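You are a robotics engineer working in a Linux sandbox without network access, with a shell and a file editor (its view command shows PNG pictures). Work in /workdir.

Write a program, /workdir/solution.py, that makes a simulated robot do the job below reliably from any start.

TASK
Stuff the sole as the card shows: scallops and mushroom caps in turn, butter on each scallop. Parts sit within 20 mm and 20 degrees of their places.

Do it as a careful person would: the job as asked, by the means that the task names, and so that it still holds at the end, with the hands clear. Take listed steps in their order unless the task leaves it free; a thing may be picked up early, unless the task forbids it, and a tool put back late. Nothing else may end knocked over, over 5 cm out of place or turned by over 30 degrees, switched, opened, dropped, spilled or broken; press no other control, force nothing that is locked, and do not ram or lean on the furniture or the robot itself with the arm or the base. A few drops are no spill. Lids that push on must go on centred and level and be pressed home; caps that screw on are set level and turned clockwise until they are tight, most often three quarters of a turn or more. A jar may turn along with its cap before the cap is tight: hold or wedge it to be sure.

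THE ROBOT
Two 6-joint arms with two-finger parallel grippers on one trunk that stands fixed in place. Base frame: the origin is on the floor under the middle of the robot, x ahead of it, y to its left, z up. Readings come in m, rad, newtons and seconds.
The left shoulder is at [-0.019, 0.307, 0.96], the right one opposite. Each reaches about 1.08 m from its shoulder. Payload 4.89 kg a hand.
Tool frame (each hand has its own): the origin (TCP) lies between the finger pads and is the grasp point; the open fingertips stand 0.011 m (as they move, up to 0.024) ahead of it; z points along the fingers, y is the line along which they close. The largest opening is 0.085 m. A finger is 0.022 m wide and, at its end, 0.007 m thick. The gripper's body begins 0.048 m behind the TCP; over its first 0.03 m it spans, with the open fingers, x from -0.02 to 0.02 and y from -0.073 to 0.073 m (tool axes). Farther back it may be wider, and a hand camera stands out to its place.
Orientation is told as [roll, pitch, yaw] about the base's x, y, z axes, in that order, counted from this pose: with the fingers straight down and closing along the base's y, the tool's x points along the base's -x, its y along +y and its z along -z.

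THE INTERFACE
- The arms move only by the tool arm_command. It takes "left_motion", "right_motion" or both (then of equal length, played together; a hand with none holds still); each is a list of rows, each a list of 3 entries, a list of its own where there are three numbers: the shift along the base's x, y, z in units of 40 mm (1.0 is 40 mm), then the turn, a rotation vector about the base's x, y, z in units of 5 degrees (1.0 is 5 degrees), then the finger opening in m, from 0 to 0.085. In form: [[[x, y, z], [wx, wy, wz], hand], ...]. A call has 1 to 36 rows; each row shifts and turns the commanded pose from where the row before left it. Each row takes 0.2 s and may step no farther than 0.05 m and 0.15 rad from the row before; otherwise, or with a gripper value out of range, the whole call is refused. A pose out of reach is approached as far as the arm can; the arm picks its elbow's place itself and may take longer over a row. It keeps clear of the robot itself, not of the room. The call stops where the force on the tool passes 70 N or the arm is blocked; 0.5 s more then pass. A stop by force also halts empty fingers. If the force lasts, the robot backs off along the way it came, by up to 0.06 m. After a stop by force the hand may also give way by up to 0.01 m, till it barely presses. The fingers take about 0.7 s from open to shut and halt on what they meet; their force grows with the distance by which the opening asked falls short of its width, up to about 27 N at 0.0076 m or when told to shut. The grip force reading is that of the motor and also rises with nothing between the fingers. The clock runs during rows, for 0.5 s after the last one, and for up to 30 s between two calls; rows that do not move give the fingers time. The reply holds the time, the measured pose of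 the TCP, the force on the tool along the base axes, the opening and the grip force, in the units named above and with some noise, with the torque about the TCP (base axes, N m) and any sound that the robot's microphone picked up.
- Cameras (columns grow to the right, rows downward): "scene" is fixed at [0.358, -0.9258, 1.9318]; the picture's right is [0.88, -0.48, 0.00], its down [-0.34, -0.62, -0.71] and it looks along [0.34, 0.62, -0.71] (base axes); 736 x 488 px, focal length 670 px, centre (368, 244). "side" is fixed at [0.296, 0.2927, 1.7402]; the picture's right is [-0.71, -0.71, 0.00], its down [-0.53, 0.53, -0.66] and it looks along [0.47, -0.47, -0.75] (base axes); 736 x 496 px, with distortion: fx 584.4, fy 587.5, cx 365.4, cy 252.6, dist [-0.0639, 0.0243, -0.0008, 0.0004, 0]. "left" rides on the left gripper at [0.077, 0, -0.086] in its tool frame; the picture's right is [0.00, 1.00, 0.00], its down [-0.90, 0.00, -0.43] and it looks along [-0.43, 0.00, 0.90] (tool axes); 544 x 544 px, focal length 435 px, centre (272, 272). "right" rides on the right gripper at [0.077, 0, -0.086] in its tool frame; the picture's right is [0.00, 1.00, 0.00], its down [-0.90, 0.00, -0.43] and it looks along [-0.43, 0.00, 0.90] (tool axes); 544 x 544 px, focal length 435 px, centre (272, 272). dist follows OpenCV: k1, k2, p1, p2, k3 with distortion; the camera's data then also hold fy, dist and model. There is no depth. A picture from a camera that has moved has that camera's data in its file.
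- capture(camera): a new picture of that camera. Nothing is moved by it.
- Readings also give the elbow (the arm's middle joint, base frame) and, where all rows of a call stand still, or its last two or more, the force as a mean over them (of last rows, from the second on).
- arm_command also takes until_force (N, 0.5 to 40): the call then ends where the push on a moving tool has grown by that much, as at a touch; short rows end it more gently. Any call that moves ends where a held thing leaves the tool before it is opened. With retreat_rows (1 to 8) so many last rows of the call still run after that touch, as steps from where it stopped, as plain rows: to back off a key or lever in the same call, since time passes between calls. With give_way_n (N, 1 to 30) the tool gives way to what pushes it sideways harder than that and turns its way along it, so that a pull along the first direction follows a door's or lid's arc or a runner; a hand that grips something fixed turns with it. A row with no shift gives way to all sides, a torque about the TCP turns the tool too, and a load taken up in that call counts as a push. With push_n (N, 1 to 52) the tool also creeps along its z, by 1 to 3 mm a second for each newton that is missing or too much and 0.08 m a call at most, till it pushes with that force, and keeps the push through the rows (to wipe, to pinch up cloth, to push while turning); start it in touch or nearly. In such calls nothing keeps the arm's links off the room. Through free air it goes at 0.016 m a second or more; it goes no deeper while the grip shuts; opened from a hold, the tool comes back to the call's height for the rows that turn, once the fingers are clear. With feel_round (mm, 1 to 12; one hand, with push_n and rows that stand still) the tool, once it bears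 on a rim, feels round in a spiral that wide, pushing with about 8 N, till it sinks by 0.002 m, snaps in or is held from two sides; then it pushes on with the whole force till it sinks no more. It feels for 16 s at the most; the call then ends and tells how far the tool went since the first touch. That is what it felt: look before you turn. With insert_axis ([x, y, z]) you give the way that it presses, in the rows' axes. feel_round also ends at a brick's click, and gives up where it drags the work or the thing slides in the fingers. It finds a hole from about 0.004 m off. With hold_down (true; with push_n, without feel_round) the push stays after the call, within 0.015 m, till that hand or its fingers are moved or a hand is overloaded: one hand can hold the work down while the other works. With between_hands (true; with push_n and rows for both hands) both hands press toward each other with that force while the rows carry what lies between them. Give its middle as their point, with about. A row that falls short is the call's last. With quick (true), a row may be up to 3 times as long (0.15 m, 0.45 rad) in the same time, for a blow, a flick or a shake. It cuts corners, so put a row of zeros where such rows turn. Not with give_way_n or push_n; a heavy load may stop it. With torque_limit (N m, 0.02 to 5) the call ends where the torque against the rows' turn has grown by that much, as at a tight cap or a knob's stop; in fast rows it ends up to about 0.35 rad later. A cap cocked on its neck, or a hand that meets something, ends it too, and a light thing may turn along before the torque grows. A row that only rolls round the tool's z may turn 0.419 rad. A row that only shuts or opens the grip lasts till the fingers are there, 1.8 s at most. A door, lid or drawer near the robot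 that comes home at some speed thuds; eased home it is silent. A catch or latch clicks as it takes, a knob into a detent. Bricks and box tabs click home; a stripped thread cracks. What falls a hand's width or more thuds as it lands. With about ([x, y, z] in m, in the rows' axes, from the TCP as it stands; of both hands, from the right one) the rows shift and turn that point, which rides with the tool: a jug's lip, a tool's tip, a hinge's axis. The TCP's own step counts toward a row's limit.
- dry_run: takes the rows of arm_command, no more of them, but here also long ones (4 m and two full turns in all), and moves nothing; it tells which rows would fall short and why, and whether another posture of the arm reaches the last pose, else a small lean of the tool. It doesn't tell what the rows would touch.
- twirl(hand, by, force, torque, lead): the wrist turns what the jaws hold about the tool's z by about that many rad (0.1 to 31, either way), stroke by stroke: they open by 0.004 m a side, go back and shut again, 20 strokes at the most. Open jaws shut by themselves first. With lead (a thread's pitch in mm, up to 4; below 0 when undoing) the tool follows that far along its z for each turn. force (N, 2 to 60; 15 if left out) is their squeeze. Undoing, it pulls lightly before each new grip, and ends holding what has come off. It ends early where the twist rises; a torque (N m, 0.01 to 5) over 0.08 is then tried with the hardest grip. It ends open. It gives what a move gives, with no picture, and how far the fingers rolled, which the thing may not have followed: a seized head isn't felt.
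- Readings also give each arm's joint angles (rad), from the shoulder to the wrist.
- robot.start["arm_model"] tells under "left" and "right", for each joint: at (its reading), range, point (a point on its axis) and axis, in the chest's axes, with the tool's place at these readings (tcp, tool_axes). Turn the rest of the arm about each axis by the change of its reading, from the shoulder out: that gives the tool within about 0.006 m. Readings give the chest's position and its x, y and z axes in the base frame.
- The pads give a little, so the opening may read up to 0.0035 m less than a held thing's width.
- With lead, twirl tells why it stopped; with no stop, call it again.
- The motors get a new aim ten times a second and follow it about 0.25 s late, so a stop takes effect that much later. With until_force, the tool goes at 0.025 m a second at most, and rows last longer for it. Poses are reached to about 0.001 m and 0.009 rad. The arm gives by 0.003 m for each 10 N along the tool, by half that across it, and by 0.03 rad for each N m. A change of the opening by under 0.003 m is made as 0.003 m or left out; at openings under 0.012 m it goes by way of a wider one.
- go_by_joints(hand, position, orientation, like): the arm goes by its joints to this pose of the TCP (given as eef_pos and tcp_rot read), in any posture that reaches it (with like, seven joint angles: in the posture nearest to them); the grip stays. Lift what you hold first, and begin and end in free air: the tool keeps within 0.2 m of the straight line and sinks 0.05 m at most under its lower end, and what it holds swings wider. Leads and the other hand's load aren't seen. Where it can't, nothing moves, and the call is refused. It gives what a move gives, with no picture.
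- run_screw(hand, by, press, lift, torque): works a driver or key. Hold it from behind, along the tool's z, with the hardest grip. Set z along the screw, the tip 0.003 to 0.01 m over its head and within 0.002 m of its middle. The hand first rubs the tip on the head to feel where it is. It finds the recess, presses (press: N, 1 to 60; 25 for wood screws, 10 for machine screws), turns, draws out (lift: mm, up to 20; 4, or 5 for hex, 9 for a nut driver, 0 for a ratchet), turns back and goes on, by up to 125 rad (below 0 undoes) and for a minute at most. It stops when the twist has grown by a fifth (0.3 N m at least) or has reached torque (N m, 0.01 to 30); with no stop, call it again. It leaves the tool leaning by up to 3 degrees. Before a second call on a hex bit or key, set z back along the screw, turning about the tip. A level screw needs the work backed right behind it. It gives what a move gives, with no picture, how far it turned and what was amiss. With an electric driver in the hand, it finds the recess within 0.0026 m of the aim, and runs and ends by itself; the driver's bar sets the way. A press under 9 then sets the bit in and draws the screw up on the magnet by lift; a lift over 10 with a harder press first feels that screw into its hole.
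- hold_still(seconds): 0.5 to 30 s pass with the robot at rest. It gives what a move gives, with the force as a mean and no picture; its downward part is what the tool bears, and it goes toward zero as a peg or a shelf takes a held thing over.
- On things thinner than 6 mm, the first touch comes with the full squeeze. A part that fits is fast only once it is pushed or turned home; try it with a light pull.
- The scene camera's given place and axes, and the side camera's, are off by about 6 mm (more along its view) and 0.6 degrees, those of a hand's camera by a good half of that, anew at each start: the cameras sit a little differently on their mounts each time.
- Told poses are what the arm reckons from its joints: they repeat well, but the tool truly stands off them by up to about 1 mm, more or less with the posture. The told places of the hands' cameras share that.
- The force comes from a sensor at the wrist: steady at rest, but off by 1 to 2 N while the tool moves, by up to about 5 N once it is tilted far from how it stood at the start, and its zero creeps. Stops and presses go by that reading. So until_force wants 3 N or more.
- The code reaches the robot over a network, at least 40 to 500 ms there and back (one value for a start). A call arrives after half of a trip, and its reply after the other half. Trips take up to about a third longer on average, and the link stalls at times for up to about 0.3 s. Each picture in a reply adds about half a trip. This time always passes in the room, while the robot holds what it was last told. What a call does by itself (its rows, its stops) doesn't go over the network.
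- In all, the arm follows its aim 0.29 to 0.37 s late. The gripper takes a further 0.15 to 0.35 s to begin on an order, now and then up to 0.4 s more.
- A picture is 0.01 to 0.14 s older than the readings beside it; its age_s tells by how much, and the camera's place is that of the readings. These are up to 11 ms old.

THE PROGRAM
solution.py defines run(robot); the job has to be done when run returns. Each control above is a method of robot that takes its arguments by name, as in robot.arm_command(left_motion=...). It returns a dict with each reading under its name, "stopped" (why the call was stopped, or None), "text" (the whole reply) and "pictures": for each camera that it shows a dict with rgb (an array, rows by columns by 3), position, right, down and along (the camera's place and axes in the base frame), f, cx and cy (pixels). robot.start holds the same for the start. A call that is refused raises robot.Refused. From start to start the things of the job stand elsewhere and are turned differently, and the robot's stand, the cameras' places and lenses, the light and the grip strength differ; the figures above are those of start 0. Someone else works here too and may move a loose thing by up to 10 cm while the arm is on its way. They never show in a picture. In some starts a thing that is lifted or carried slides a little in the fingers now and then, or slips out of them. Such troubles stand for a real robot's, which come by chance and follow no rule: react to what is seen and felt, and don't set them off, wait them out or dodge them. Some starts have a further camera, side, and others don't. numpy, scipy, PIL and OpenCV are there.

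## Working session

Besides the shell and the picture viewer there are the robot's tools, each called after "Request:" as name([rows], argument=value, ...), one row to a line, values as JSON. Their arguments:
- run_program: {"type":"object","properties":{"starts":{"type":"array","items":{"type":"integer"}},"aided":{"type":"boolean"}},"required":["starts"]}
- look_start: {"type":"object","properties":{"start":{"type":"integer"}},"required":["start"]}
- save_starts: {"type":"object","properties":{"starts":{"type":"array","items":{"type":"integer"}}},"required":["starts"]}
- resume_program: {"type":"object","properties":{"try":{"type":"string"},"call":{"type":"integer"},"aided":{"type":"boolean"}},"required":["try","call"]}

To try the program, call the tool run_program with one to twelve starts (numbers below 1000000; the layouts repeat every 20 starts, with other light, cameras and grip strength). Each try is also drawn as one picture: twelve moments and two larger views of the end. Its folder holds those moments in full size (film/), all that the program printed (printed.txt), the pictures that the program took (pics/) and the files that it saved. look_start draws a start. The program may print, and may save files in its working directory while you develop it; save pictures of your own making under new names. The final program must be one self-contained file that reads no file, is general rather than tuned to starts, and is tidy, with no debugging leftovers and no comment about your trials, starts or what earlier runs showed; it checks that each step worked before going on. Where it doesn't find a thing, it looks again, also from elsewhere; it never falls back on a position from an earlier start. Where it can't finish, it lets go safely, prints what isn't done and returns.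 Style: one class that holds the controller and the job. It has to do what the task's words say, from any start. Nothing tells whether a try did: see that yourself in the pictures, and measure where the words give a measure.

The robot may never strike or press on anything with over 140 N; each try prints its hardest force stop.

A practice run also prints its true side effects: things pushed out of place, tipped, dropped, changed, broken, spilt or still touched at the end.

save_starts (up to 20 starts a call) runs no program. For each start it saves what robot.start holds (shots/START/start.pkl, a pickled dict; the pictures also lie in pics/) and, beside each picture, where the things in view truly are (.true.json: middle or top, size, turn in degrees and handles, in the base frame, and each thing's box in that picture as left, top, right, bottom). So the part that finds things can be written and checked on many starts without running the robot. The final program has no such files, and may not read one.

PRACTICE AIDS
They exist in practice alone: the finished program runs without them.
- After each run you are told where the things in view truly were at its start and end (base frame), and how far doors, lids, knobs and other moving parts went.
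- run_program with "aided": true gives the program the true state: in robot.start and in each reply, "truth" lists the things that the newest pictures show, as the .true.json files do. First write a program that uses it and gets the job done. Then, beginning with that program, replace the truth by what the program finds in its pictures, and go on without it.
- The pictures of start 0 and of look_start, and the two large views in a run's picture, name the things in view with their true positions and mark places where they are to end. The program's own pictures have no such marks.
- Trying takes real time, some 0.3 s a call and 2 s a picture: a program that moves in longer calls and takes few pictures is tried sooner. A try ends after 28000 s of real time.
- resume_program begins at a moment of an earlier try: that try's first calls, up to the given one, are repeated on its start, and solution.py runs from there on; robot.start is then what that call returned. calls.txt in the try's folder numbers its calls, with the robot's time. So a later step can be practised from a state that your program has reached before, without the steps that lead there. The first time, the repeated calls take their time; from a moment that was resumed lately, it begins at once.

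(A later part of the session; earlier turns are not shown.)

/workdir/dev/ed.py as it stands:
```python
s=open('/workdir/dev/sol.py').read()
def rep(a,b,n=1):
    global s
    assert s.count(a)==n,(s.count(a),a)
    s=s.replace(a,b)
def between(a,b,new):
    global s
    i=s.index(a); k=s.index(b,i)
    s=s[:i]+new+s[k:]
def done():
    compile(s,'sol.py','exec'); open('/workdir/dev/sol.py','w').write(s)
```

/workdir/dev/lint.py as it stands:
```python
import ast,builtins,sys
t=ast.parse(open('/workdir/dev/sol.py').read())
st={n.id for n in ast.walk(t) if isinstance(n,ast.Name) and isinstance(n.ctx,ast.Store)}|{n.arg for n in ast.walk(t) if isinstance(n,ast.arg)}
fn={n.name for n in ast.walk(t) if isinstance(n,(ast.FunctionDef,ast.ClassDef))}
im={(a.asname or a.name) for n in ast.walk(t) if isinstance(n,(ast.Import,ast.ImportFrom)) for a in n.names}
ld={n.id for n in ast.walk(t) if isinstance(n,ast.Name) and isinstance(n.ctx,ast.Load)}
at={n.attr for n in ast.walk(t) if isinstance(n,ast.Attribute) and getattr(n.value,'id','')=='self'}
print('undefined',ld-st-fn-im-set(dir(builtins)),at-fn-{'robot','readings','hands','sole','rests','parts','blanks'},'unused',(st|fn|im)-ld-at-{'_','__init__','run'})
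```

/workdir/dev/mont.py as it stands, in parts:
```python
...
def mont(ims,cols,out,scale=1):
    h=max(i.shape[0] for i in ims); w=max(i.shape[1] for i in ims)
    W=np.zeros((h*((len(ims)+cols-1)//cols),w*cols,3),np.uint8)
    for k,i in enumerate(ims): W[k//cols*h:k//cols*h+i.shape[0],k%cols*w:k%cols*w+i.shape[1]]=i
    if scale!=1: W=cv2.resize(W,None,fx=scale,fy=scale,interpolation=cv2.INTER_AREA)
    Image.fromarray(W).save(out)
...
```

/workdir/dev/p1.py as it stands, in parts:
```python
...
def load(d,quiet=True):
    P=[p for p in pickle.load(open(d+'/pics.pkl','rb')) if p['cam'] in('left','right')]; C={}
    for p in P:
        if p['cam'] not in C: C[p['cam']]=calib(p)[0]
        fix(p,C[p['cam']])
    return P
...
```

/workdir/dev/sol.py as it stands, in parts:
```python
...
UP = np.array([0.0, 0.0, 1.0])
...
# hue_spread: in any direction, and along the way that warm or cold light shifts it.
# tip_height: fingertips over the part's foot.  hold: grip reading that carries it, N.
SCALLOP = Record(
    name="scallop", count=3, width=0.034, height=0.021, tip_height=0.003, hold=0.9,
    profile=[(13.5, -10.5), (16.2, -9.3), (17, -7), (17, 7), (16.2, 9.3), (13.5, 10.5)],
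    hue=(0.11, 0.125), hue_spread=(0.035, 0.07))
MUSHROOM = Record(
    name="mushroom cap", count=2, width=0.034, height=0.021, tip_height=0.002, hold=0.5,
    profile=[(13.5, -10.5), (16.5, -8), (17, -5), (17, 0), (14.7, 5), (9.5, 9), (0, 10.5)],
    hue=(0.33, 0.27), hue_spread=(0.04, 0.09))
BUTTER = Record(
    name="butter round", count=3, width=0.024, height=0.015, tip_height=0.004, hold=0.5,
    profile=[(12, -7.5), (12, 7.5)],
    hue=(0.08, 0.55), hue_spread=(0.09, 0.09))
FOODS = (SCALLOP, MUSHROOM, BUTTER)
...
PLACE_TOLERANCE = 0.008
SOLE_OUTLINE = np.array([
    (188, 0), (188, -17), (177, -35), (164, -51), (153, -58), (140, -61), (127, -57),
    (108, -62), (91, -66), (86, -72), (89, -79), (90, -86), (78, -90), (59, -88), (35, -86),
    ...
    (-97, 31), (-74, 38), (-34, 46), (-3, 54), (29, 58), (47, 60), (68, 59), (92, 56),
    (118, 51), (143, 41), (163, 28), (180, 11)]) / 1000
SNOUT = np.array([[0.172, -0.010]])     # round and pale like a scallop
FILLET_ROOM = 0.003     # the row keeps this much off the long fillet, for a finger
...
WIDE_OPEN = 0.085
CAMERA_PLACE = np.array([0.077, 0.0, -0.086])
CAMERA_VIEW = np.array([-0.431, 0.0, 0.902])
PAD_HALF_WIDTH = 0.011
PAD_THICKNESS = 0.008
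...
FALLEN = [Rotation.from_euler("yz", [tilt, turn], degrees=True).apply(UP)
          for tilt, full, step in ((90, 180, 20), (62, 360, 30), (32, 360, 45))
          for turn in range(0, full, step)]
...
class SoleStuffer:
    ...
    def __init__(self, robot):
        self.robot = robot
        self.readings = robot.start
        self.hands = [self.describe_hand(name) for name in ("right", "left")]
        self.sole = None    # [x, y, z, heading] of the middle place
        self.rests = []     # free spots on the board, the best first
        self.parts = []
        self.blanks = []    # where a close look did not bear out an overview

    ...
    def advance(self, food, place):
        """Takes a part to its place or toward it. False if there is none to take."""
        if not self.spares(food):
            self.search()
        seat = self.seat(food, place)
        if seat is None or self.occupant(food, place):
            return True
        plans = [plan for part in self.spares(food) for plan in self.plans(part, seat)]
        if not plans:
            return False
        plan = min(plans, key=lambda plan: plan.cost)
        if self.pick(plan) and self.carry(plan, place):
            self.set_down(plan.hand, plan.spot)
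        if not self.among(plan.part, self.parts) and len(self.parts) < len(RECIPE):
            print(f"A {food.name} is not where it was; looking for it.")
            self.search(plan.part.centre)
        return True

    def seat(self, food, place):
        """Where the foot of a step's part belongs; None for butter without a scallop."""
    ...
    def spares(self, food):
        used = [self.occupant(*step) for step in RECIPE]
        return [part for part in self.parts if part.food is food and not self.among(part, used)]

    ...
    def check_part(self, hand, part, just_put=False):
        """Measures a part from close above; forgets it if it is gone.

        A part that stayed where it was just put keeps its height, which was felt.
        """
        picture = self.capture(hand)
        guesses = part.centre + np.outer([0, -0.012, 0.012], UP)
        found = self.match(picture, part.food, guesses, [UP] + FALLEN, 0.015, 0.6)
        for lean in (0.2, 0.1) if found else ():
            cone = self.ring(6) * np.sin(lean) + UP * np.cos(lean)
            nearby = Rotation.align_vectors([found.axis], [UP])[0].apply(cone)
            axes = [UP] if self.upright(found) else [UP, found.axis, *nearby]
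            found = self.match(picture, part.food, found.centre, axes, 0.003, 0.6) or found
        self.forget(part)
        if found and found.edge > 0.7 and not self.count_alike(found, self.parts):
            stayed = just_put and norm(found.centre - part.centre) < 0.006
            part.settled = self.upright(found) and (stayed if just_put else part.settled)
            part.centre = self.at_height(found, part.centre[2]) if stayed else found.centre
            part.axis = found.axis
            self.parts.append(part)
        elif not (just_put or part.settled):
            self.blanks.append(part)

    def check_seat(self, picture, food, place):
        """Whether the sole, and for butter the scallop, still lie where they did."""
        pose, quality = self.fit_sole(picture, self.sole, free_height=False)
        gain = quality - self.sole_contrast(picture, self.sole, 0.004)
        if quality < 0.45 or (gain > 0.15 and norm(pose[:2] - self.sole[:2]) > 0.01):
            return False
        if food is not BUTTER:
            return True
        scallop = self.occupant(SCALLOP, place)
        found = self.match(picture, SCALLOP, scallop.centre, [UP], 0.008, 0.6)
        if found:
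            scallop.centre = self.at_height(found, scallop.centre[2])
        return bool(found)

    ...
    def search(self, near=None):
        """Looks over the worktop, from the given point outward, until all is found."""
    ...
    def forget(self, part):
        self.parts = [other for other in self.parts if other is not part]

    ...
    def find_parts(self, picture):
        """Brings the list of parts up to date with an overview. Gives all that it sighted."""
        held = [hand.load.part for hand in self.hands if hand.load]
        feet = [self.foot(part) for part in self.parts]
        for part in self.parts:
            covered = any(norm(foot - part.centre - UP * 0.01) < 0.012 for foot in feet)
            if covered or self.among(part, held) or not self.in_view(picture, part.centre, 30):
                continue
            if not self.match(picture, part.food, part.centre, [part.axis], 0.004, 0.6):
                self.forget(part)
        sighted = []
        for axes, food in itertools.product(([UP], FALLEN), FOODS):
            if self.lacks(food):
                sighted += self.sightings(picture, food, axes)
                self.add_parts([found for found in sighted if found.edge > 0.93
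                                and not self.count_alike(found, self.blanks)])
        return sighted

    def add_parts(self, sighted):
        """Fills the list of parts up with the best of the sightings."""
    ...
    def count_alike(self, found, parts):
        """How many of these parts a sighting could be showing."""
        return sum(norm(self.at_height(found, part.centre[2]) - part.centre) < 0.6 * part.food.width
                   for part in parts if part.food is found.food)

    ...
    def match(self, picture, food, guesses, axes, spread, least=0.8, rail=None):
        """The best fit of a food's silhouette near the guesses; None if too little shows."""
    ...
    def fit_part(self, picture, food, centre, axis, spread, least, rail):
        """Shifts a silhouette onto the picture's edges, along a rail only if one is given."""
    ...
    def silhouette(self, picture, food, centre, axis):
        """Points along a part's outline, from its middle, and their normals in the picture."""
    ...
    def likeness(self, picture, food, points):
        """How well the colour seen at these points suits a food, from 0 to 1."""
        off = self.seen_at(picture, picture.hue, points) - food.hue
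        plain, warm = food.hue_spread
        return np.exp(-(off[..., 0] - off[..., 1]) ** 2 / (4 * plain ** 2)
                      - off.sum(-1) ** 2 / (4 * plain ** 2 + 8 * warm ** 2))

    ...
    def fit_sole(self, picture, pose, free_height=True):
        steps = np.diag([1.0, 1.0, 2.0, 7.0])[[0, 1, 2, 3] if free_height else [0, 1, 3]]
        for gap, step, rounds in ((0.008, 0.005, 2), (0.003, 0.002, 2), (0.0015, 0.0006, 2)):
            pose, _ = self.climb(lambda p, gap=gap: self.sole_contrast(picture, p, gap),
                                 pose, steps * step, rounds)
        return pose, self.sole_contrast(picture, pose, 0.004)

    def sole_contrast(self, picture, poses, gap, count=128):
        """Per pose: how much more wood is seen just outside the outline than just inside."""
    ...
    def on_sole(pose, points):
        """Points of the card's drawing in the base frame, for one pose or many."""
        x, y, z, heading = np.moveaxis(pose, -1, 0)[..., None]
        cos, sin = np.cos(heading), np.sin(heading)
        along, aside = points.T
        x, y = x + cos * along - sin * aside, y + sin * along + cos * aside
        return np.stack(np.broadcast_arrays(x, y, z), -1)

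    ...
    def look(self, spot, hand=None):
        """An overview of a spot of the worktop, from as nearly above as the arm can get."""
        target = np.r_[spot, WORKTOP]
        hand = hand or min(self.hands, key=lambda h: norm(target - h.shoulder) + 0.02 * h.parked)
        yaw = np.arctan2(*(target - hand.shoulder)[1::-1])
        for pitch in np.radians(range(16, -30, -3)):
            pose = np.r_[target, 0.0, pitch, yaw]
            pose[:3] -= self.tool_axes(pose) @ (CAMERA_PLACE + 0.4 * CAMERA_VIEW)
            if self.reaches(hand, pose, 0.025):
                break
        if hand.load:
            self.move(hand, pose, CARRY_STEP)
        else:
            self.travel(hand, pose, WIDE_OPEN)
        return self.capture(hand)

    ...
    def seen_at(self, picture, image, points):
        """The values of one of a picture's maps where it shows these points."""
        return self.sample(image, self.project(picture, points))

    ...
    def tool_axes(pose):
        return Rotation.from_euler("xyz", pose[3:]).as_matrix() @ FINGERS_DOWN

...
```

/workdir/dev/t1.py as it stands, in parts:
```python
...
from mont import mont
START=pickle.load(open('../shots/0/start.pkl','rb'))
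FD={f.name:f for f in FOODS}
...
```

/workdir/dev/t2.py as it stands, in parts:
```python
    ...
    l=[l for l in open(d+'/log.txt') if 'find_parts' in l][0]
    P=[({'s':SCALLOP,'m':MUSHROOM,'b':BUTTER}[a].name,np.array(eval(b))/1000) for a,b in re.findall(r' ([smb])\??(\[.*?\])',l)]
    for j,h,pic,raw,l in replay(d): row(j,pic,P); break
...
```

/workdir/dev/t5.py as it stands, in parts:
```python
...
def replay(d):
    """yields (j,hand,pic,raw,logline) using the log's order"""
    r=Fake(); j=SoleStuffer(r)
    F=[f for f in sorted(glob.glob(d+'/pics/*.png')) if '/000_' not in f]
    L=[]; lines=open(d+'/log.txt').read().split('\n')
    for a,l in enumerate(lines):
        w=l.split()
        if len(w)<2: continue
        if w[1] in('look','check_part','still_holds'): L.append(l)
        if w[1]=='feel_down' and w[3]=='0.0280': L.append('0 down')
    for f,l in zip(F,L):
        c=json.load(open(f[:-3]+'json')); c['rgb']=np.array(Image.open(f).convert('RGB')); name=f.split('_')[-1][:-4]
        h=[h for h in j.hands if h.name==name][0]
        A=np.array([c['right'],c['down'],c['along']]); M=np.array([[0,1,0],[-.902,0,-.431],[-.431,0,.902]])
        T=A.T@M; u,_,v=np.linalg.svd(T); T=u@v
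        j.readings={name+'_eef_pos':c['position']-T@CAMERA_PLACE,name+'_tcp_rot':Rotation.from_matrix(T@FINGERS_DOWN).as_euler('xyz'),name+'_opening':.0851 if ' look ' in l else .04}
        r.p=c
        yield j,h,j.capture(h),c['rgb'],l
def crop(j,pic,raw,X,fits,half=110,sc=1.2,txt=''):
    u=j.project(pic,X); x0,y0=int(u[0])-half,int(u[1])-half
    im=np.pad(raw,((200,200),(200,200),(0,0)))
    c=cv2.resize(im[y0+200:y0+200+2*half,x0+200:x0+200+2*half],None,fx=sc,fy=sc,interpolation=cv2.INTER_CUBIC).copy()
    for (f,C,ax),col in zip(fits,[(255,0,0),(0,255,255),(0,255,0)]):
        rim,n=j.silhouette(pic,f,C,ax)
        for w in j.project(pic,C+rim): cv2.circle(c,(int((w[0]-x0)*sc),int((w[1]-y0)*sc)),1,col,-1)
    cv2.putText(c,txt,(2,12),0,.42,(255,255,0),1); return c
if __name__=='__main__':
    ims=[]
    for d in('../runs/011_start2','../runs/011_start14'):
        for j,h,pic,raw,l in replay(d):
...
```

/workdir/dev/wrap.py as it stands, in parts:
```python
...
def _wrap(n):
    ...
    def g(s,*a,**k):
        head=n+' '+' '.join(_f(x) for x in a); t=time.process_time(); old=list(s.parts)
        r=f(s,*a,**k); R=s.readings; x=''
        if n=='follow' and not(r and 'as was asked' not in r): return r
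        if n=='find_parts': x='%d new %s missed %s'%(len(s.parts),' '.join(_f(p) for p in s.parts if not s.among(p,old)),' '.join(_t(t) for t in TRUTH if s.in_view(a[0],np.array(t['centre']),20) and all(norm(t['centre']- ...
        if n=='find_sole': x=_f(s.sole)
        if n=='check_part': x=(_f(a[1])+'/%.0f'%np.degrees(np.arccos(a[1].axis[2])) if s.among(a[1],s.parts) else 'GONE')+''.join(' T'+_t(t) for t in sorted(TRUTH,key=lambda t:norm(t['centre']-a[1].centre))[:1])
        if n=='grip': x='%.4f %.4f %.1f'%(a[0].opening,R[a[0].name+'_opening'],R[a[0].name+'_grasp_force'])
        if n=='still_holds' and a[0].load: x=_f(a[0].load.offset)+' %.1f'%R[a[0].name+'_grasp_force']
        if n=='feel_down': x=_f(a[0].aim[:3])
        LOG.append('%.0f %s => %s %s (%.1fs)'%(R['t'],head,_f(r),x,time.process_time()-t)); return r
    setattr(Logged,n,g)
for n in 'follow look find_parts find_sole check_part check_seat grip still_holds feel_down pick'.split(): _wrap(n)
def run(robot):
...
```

View /tmp/m.png

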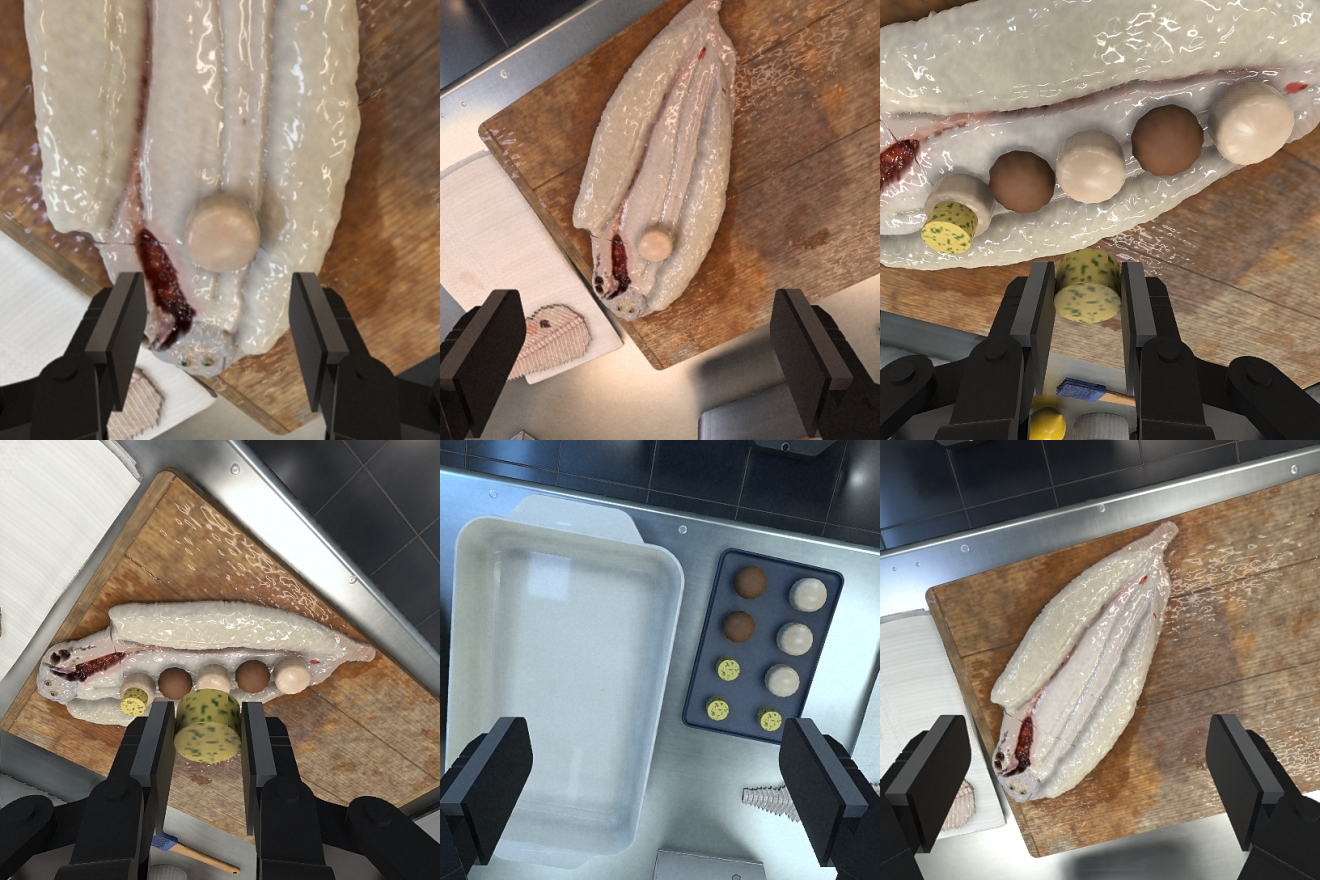

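```bash
cd /workdir/dev; cat > t9.py <<'EOF'
from t5 import *
from multiprocessing import Pool
K={'s':SCALLOP,'m':MUSHROOM,'b':BUTTER}
def feat(j,pic,f,X):
    r=None
    old=j.likeness; j.likeness=lambda p,k,P: np.ones(P.shape[:-1])
    r=j.fit_part(pic,f,X,UP,.006,.5,None); del j.likeness
    if not r: return None
    rim,_=j.silhouette(pic,f,r.centre,UP); P=r.centre+np.concatenate([rim[::4]*s for s in(.4,.8)])
    T=j.seen_at(pic,pic.tones,P)[:,0]
    return dict(hue=j.seen_at(pic,pic.hue,P),T=T,p90=np.percentile(pic.tones[...,0],90),p98=np.percentile(pic.tones[...,0],98),mean=np.log(pic.rgb.mean()),edge=r.edge)
def one(d):
    out=[]; seats=[]; lines=open(d+'/log.txt').read().split('\n')
    for j,h,pic,raw,l in replay(d):
        if l in lines:
            a=lines.index(l)
            for q in lines[:a]:
                m=re.search(r'find_sole pic => True (\[.*?\])',q)
                if m: j.sole=np.array(eval(m.group(1)))/1000
            nxt=lines[a+1]
        I=[]
        if 'check_part' in l:
            m=re.search(r'T([smb])(\[.*?\])',l) or re.search(r'None ([smb])\??(\[.*?\])',l)
            if m: I=[m.groups()+('close',)]
        if ' look ' in l:
            for q in lines[a+1:a+4]:
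                if 'find_parts' in q: I+=[g+('over',) for g in re.findall(r'([smb])\??(\[.*?\])',q)]
                if q.startswith('END'): I+=[g+('over',) for g in re.findall(r'([mb])(\[.*?\])',q)]
                if ' look ' in q: break
        for k,X,tag in I:
            X=np.array(eval(X))/1000; r=feat(j,pic,K[k],X)
            if r: out.append(dict(r,k=k,tag=tag,fish=X[2]>.905,d=d[8:],t=l.split()[0]))
        if 'still_holds' in l and 'check_seat' in nxt:
            def q(sole):
                pose,quality=j.fit_sole(pic,sole,False); return quality,j.sole_contrast(pic,sole,.004),j.sole_contrast(pic,sole,.012),norm(pose[:2]-sole[:2])
            rng=np.random.default_rng(a); row=[q(j.sole)]
            for dist in (.015,.03,.06,.1):
                an=rng.uniform(0,6.3); row.append(q(j.sole+[dist*np.cos(an),dist*np.sin(an),0,0]))
            seats.append(row)
    return out,seats
if __name__=='__main__':
    with Pool(2) as P: R=P.map(one,sorted(sum((glob.glob('../runs/'+a) for a in sys.argv[1:]),[])),1)
    O=sum((r[0] for r in R),[]); S=np.array(sum((r[1] for r in R),[])); pickle.dump((O,S),open('/tmp/C.pkl','wb'))
    for k in 'smb':
        for tag in('close','over'):
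            for fish in (0,1):
                A=np.array([[*o['hue'].mean(0),o['T'].mean(),o['T'].mean()-o['p90'],o['T'].mean()-o['p98'],o['T'].mean()-o['mean'],o['edge']] for o in O if (o['k'],o['tag'],o['fish'])==(k,tag,fish)])
                if len(A): print(k,tag,fish,len(A),A.min(0),A.max(0))
    for i in range(5): print(i,np.percentile(S[:,i],[0,3,10,50,90,100],axis=0).T.round(3).tolist())
EOF
time python t9.py '016_*' '017_*' '015_*'
```

```text
s close 0 50 [ 0.06  0.06  4.45 -0.74 -0.98  0.    0.8 ] [ 0.16  0.2   5.19  0.   -0.27  0.65  1.  ]
s close 1 73 [ 0.09  0.12  4.75 -0.51 -0.64  0.08  0.56] [ 0.17  0.21  5.28 -0.06 -0.22  0.49  1.  ]
s over 0 63 [ 0.04  0.06  4.46 -0.6  -0.76 -0.11  0.51] [ 0.19  0.26  5.36 -0.11 -0.19  0.62  1.  ]
s over 1 28 [ 0.03  0.    4.79 -0.43 -0.57  0.1   0.55] [ 0.14  0.17  5.28  0.11 -0.1   0.73  1.  ]
m close 0 41 [ 0.14  0.08  3.66 -1.54 -1.78 -0.66  0.54] [ 0.39  0.35  4.53 -0.63 -0.78 -0.06  1.  ]
m close 1 31 [ 0.32  0.28  3.92 -1.32 -1.48 -0.7   0.83] [ 0.4   0.38  4.42 -0.85 -0.94 -0.34  1.  ]
m over 0 36 [ 0.3   0.26  3.99 -1.23 -1.47 -0.71  1.  ] [ 0.38  0.34  4.5  -0.96 -1.04 -0.29  1.  ]
m over 1 29 [ 0.3   0.27  4.16 -1.09 -1.23 -0.47  0.76] [ 0.36  0.34  4.45 -0.87 -1.05 -0.32  1.  ]
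b close 0 44 [ 0.06  0.51  4.4  -0.85 -1.05  0.02  0.85] [ 0.12  0.66  5.04 -0.35 -0.48  0.43  1.  ]
b close 1 56 [ 0.07  0.54  4.62 -0.69 -0.85 -0.08  1.  ] [ 0.14  0.66  5.07 -0.2  -0.36  0.33  1.  ]
b over 0 48 [ 0.05  0.42  4.52 -0.7  -0.93 -0.07  0.72] [ 0.12  0.58  5.22 -0.25 -0.33  0.24  1.  ]
b over 1 42 [ 0.06  0.44  4.88 -0.38 -0.57  0.2   1.  ] [ 0.11  0.58  5.17 -0.15 -0.28  0.41  1.  ]
0 [[0.511, 0.537, 0.601, 0.82, 0.914, 0.967], [0.251, 0.458, 0.604, 0.805, 0.9, 0.968], [0.379, 0.632, 0.721, 0.838, 0.934, 0.98], [0.0, 0.001, 0.001, 0.003, 0.007, 0.012]]
1 [[0.391, 0.544, 0.621, 0.825, 0.915, 0.966], [-0.22, -0.168, -0.104, 0.069, 0.422, 0.657], [-0.216, -0.126, -0.044, 0.523, 0.838, 0.988], [0.009, 0.011, 0.012, 0.015, 0.018, 0.023]]
2 [[-0.042, 0.08, 0.235, 0.584, 0.834, 0.949], [-0.258, -0.155, -0.092, -0.003, 0.186, 0.466], [-0.413, -0.364, -0.245, -0.016, 0.493, 0.872], [0.003, 0.008, 0.015, 0.023, 0.028, 0.031]]
3 [[-0.038, -0.016, 0.02, 0.178, 0.376, 0.608], [-0.228, -0.123, -0.091, -0.01, 0.111, 0.289], [-0.48, -0.3, -0.217, 0.001, 0.333, 0.445], [0.002, 0.005, 0.007, 0.017, 0.024, 0.029]]
4 [[-0.031, 0.012, 0.03, 0.115, 0.242, 0.462], [-0.2, -0.117, -0.063, -0.004, 0.066, 0.24], [-0.314, -0.212, -0.148, -0.015, 0.175, 0.746], [0.001, 0.004, 0.008, 0.015, 0.023, 0.03]]
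real	0m24.270s
user	0m43.047s
sys	0m1.520s
```

```bash
cd /workdir/dev; cat > t8.py <<'EOF'
from t5 import *
ims=[]
for j,h,pic,raw,l in replay('../runs/017_start453'):
    t=int(l.split()[0])
    if t in(68,77,80):
        j.sole=np.array([719.4,108.3,913.6,-707.2])/1000; X=np.array([.7772,.0564,.9234])
        if t==68:
            for ax in([UP],FALLEN):
                r=j.match(pic,SCALLOP,X+np.outer([0,-.012,.012],UP),ax,.015,.6)
                print(r and (r.centre*1000,r.axis,r.edge,r.quality))
                if r: ims.append(crop(j,pic,raw,X,[(SCALLOP,r.centre,r.axis)],80,2))
        r=j.fit_part(pic,SCALLOP,X,UP,.004,.3,None); print(t,r and (r.centre*1000,r.axis,r.edge,r.quality))
        ims.append(crop(j,pic,raw,X,[(SCALLOP,r.centre,r.axis)],*((80,2) if t==68 else (40,4))))
    if t>80: break
mont(ims,4,'/tmp/m.png')
O,S=pickle.load(open('/tmp/C.pkl','rb'))
print(sorted((round(float(o['edge']),2),o['d'][9:],o['t']) for o in O if o['k']=='s' and o['fish'] and o['tag']=='close')[:14])
EOF
python t8.py
```

```text
(array([777.57,  58.22, 925.21]), array([0., 0., 1.]), np.float32(0.79663783), np.float64(1.4343027419181362))
(array([778.43,  57.05, 926.12]), array([-0.37,  0.37,  0.85]), np.float32(0.83219165), np.float64(1.2709483494906837))
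68 (array([775.46,  59.5 , 928.99]), array([0., 0., 1.]), np.float32(0.70097846), np.float64(1.2917459324562919))
77 (array([780.22,  56.17, 920.68]), array([0., 0., 1.]), np.float32(0.861933), np.float64(1.637138689484695))
80 (array([780.89,  54.86, 917.24]), array([0., 0., 1.]), np.float32(0.8525198), np.float64(1.6049903826372929))
[(0.56, '243', '807'), (0.71, '236', '414'), (0.72, '236', '423'), (0.72, '252', '499'), (0.73, '252', '583'), (0.75, '252', '586'), (0.76, '236', '404'), (0.76, '236', '432'), (0.76, '453', '68'), (0.77, '236', '395'), (0.8, '236', '120'), (0.81, '236', '214'), (0.82, '236', '126'), (0.83, '453', '255')]
```

View /tmp/m.png

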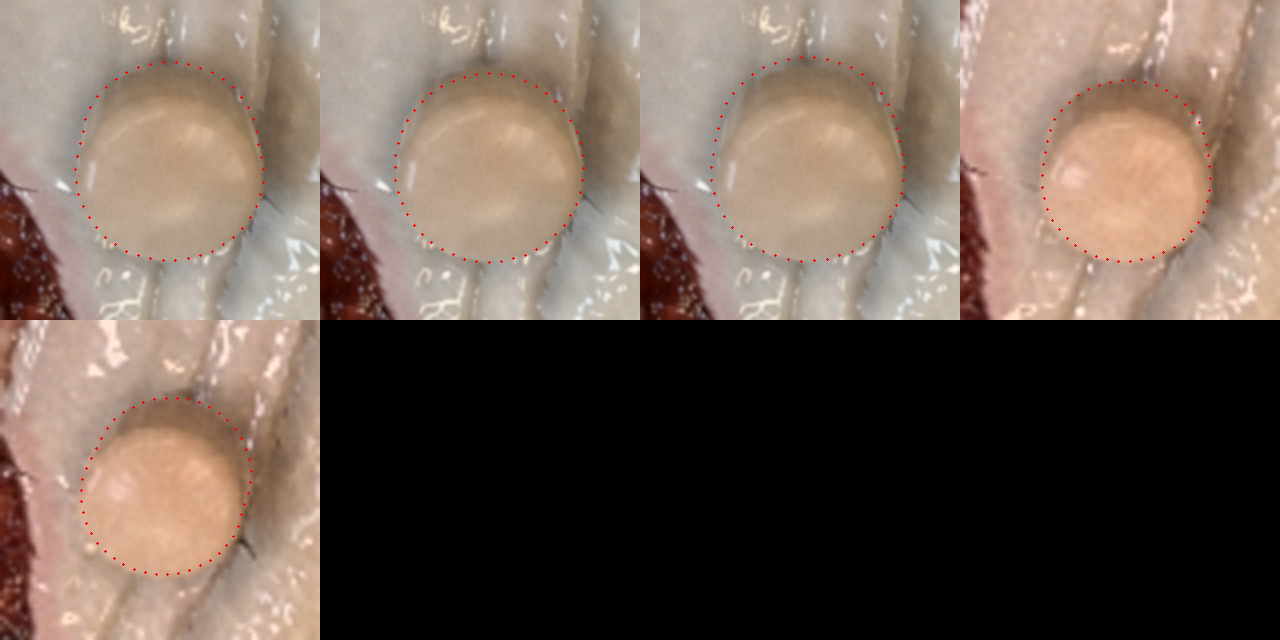

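```bash
cd /workdir/dev; cat > t10.py <<'EOF'
from t5 import *
from multiprocessing import Pool
def feat(j,pic,r):
    rim,n=j.silhouette(pic,SCALLOP,r.centre,r.axis)
    ins=r.centre+np.concatenate([rim*s for s in(.25,.5,.75)]); out=r.centre+np.concatenate([rim*s for s in(1.3,1.5)])
    warm=np.median(j.seen_at(pic,pic.hue,ins).sum(-1))-np.percentile(j.seen_at(pic,pic.hue,out).sum(-1),35)
    return [r.edge,r.quality,warm,j.likeness(pic,SCALLOP,ins).mean(),r.axis[2]]
def one(d):
    out=[]; lines=open(d+'/log.txt').read().split('\n'); rng=np.random.default_rng(0); first=True
    for j,h,pic,raw,l in replay(d):
        if l not in lines: continue
        a=lines.index(l)
        for q in lines[:a+2]:
            m=re.search(r'find_sole pic => True (\[.*?\])',q)
            if m: j.sole=np.array(eval(m.group(1)))/1000
        def close(X):
            r=j.match(pic,SCALLOP,X+np.outer([0,-.012,.012],UP),[UP]+FALLEN[::2],.015,.4)
            return r
        m=re.search(r'check_part \w+ s.* Ts(\[.*?\])/(\d+)',l)
        if m and eval(m.group(1))[2]>905 and int(m.group(2))<12:
            X=np.array(eval(m.group(1)))/1000; r=close(X)
            if r and norm((r.centre-X)[:2])<.01: out.append(('pos close',feat(j,pic,r),crop(j,pic,raw,r.centre,[(SCALLOP,r.centre,r.axis)],64,.75)))
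            else: print('miss',d,l)
        m=re.search(r'check_seat pic (scall|mushr) (\d)',lines[a+1])
        if m:
            for pl in range(int(m.group(2)),min(int(m.group(2))+2,6)):
                X=j.seat(SCALLOP,pl)+UP*.01; r=close(X)
                if r: out.append(('neg close',feat(j,pic,r),crop(j,pic,raw,r.centre,[(SCALLOP,r.centre,r.axis)],64,.75)))
        if ' look ' in l and 'find_sole pic => True' in lines[a+1] and not any(' grip ' in q for q in lines[:a]):
            for k in range(60):
                X=j.on_sole(j.sole,rng.uniform([-.12,-.06],[.16,.04],(1,2)))[0]+UP*.01
                r=j.match(pic,SCALLOP,X,[UP],.007,.4)
                if r: out.append(('neg over',feat(j,pic,r),crop(j,pic,raw,r.centre,[(SCALLOP,r.centre,r.axis)],32,1.5)))
        if ' look ' in l:
            for q in lines[a+1:a+3]:
                if 'find_parts' in q:
                    for X in re.findall(r's\??(\[.*?\])',q):
                        X=np.array(eval(X))/1000
                        r=X[2]>.905 and j.match(pic,SCALLOP,X,[UP],.007,.4)
                        if r: out.append(('pos over',feat(j,pic,r),crop(j,pic,raw,r.centre,[(SCALLOP,r.centre,r.axis)],32,1.5)))
    return out
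if __name__=='__main__':
    with Pool(2) as P: O=sum(P.map(one,sorted(sum((glob.glob('../runs/'+a) for a in sys.argv[1:]),[])),1),[])
    pickle.dump(O,open('/tmp/D.pkl','wb')); ims=[]
    for tag in('pos close','neg close','pos over','neg over'):
        G=sorted([o for o in O if o[0]==tag],key=lambda o:o[1][0]*(1 if 'pos' in tag else -1)); A=np.array([o[1] for o in G])
        print(tag,len(A)); print(np.percentile(A[:,:4],[0,5,20,50,80,95,100],axis=0).T)
        for o in G[:13]: cv2.putText(o[2],'%.2f %.1f %.2f'%tuple(o[1][:3]),(1,10),0,.36,(255,255,0),1); ims.append(o[2])
    mont(ims,13,'/tmp/m.png')
EOF
time python t10.py '016_*' '017_*'
```

```text
pos close 35
[[ 0.76  0.85  0.9   0.94  0.96  1.    1.  ]
 [ 1.37  1.58  1.64  1.79  1.89  2.19  2.26]
 [-0.37 -0.35  0.1   0.16  0.19  0.2   0.23]
 [ 0.56  0.58  0.71  0.79  0.91  0.93  0.94]]
neg close 68
[[ 0.41  0.42  0.45  0.5   0.59  0.65  0.69]
 [ 0.88  0.9   0.96  1.03  1.1   1.23  1.3 ]
 [-0.07 -0.05 -0.04 -0.02  0.12  0.25  0.27]
 [ 0.25  0.4   0.48  0.66  0.78  0.86  0.94]]
pos over 10
[[ 0.85  0.86  0.88  0.89  0.97  0.99  1.  ]
 [ 1.6   1.62  1.64  1.75  1.94  2.13  2.24]
 [-0.37 -0.19  0.04  0.08  0.21  0.21  0.21]
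 [ 0.84  0.84  0.87  0.89  0.94  0.95  0.95]]
neg over 674
[[ 0.4   0.41  0.42  0.45  0.51  0.61  0.72]
 [ 0.79  0.88  0.94  1.    1.1   1.29  1.44]
 [-0.19 -0.03 -0.01  0.01  0.05  0.14  0.48]
 [ 0.14  0.23  0.34  0.45  0.55  0.63  0.87]]
real	0m41.793s
user	1m15.572s
sys	0m0.922s
```

View /tmp/m.png

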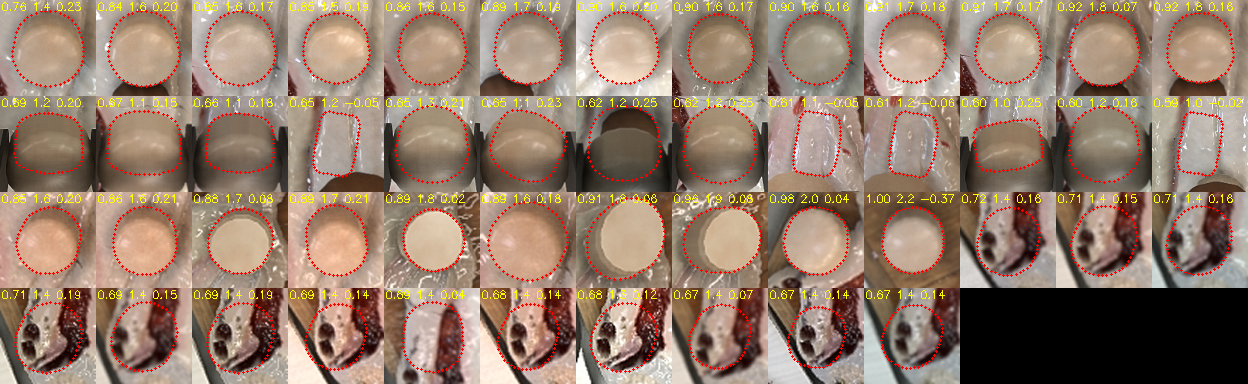

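```bash
cd /workdir/dev; cat > /tmp/e.py <<'EOF'
import sys,re; sys.path.insert(0,'/workdir/dev')
import ed
from ed import *
rep('''CAMERA_PLACE = np.array([0.077, 0.0, -0.086])
CAMERA_VIEW = np.array([-0.431, 0.0, 0.902])
''','''SIGHT = np.array([-0.095, 0.0, 0.275])            # where an overview's middle lies, tool axes
SIGHT_PAST_LOAD = np.array([-0.013, 0.0, 0.354])
''')
rep('''self.tool_axes(pose) @ (CAMERA_PLACE + 0.4 * CAMERA_VIEW)''','''self.tool_axes(pose) @ (SIGHT_PAST_LOAD if hand.load else SIGHT)''')
rep('''            found = self.match(picture, part.food, found.centre, axes, 0.003, 0.6) or found
        self.forget(part)
        if found and found.edge > 0.7 and not self.count_alike(found, self.parts):
            stayed = just_put and norm(found.centre - part.centre) < 0.006
''','''            refit = self.match(picture, part.food, found.centre, axes, 0.003, 0.6)
            found = refit if refit and refit.quality > found.quality - 0.02 else found
        self.forget(part)
        stayed = just_put and found and norm(found.centre - part.centre) < 0.007
        if found and (stayed or found.edge > 0.7) and not self.count_alike(found, self.parts):
''')
rep('''norm(pose[:2] - self.sole[:2]) > 0.01):''','''norm(pose[:2] - self.sole[:2]) > 0.013):''')
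rep('''if found.edge > 0.93
''','''if found.quality > 1.55
''')
i=ed.s.index('SOLE_OUTLINE = '); k=ed.s.index('SNOUT =')
pts=[(int(a)+2,int(b)) for a,b in re.findall(r'\((-?\d+), (-?\d+)\)',ed.s[i:k])]
import textwrap
body=textwrap.fill(' '.join('(%d,_%d),'%p for p in pts)[:-1],94,initial_indent='    ',subsequent_indent='    ').replace('_',' ')
between('SOLE_OUTLINE = ','SNOUT =','SOLE_OUTLINE = np.array([\n'+body+']) / 1000\n')
rep('0.172, -0.010','0.174, -0.010')
done()
EOF
python /tmp/e.py; python lint.py; grep -A8 "^SOLE_OUTLINE" sol.py; sed -i 's/^START=pickle/CAMERA_PLACE=np.array([.077,0,-.086])\nSTART=pickle/' t1.py
grep -h still_holds ../runs/01[27]_*/log.txt | sed -E 's/.*pic \[([-0-9.]+),.*/\1/' | sort -n | uniq -c | tr '\n' ' ' | tr -s ' '
time python t7.py '017_start453' '013_start243' | grep -v "^0.._start[0-9]* [0-9]* [mb] .1\.  "
```

```text
undefined {'trouble'} set() unused set()
SOLE_OUTLINE = np.array([
    (190, 0), (190, -17), (179, -35), (166, -51), (155, -58), (142, -61), (129, -57),
    (110, -62), (93, -66), (88, -72), (91, -79), (92, -86), (80, -90), (61, -88), (37, -86),
    (9, -84), (-12, -82), (-38, -76), (-62, -66), (-85, -55), (-105, -43), (-122, -31),
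    (-138, -16), (-153, -13), (-160, -3), (-155, 7), (-140, 3), (-125, 6), (-112, 24),
    (-95, 31), (-72, 38), (-32, 46), (-1, 54), (31, 58), (49, 60), (70, 59), (94, 56),
    (120, 51), (145, 41), (165, 28), (182, 11)]) / 1000
SNOUT = np.array([[0.174, -0.010]])     # round and pale like a scallop
FILLET_ROOM = 0.003     # the row keeps this much off the long fillet, for a finger
 2 -3.6 2 -3.5 1 -3.2 2 -3.1 1 -3.0 2 -2.4 2 -2.2 2 -2.1 2 -2.0 2 -1.9 3 -1.8 2 -1.6 2 -1.5 2 -1.4 2 -1.3 5 -1.2 1 -1.1 4 -0.9 6 -0.8 6 -0.7 5 -0.6 8 -0.5 5 -0.4 7 -0.3 5 -0.2 3 -0.1 1 -0.0 5 0 2 0.0 9 0.1 6 0.2 12 0.3 6 0.4 5 0.6 6 0.7 8 0.8 6 0.9 1 1.0 8 1.2 8 1.3 5 1.6 2 1.7 3 1.8 8 1.9 3 2.0 1 2.1 4 2.2 2 2.3 2 2.4 1 2.5 1 2.6 1 2.7 1 3.1 s 8 [1.   2.36 0.08 0.03 0.88] [1.   2.41 0.18 0.14 0.92]
m 5 [0.77 1.9  0.18 0.1  0.73] [1.   2.41 0.26 0.18 0.88]
b 13 [0.78 1.93 0.07 0.05 0.53] [1.   2.47 0.44 0.38 0.94]
017_start453 2 s [0.75 1.46 0.3  0.15 0.34] [ 0.62 -0.03  0.9 ]
017_start453 3 s [0.86 1.64 0.14 0.1  0.9 ] [0.78 0.06 0.92]
017_start453 4 s [0.9  1.65 0.16 0.11 0.84] [0.78 0.05 0.92]
017_start453 6 s [0.89 1.69 0.18 0.14 0.89] [0.78 0.06 0.92]
017_start453 9 b [0.8  1.4  0.47 0.22 0.55] [1.13 0.28 0.87]
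017_start453 12 b [0.9  1.88 0.49 0.24 0.74] [ 1.1  -0.41  0.9 ]
017_start453 14 s [0.76 1.83 0.19 0.15 0.88] [ 0.61 -0.32  0.89]
017_start453 14 b [0.77 1.94 0.21 0.18 0.92] [ 0.75 -0.32  0.89]
017_start453 [ 0.72  0.11  0.91 -0.71]
real	1m37.211s
user	1m37.088s
sys	0m0.225s
```

```bash
cd /workdir/dev; cat > /tmp/e.py <<'EOF'
import sys,re; sys.path.insert(0,'/workdir/dev')
from ed import *
rep('''                self.add_parts([found for found in sighted if found.quality > 1.55
''','''                self.add_parts([found for found in sighted if found.edge > found.food.sure_edge
''')
rep('''# tip_height: fingertips''','''# sure_edge: the share of its outline that shows in a sure sighting.
# tip_height: fingertips''')
rep('hue_spread=(0.035, 0.07))','hue_spread=(0.035, 0.07), sure_edge=0.84)')
rep('hue_spread=(0.04, 0.09))','hue_spread=(0.04, 0.09), sure_edge=0.93)')
rep('hue_spread=(0.09, 0.09))','hue_spread=(0.09, 0.09), sure_edge=0.95)')
rep('''        if not plans:
            return False
''','''        if not plans:
            for part in self.spares(food):
                self.forget(part)
                self.blanks.append(part)
            return False
''')
rep('''# where a close look did not bear out an overview''','''# sightings that came to nothing''')
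done()
EOF
python /tmp/e.py; python lint.py; cat sol.py wrap.py > ../solution.py
```

```text
undefined {'trouble'} set() unused set()
```

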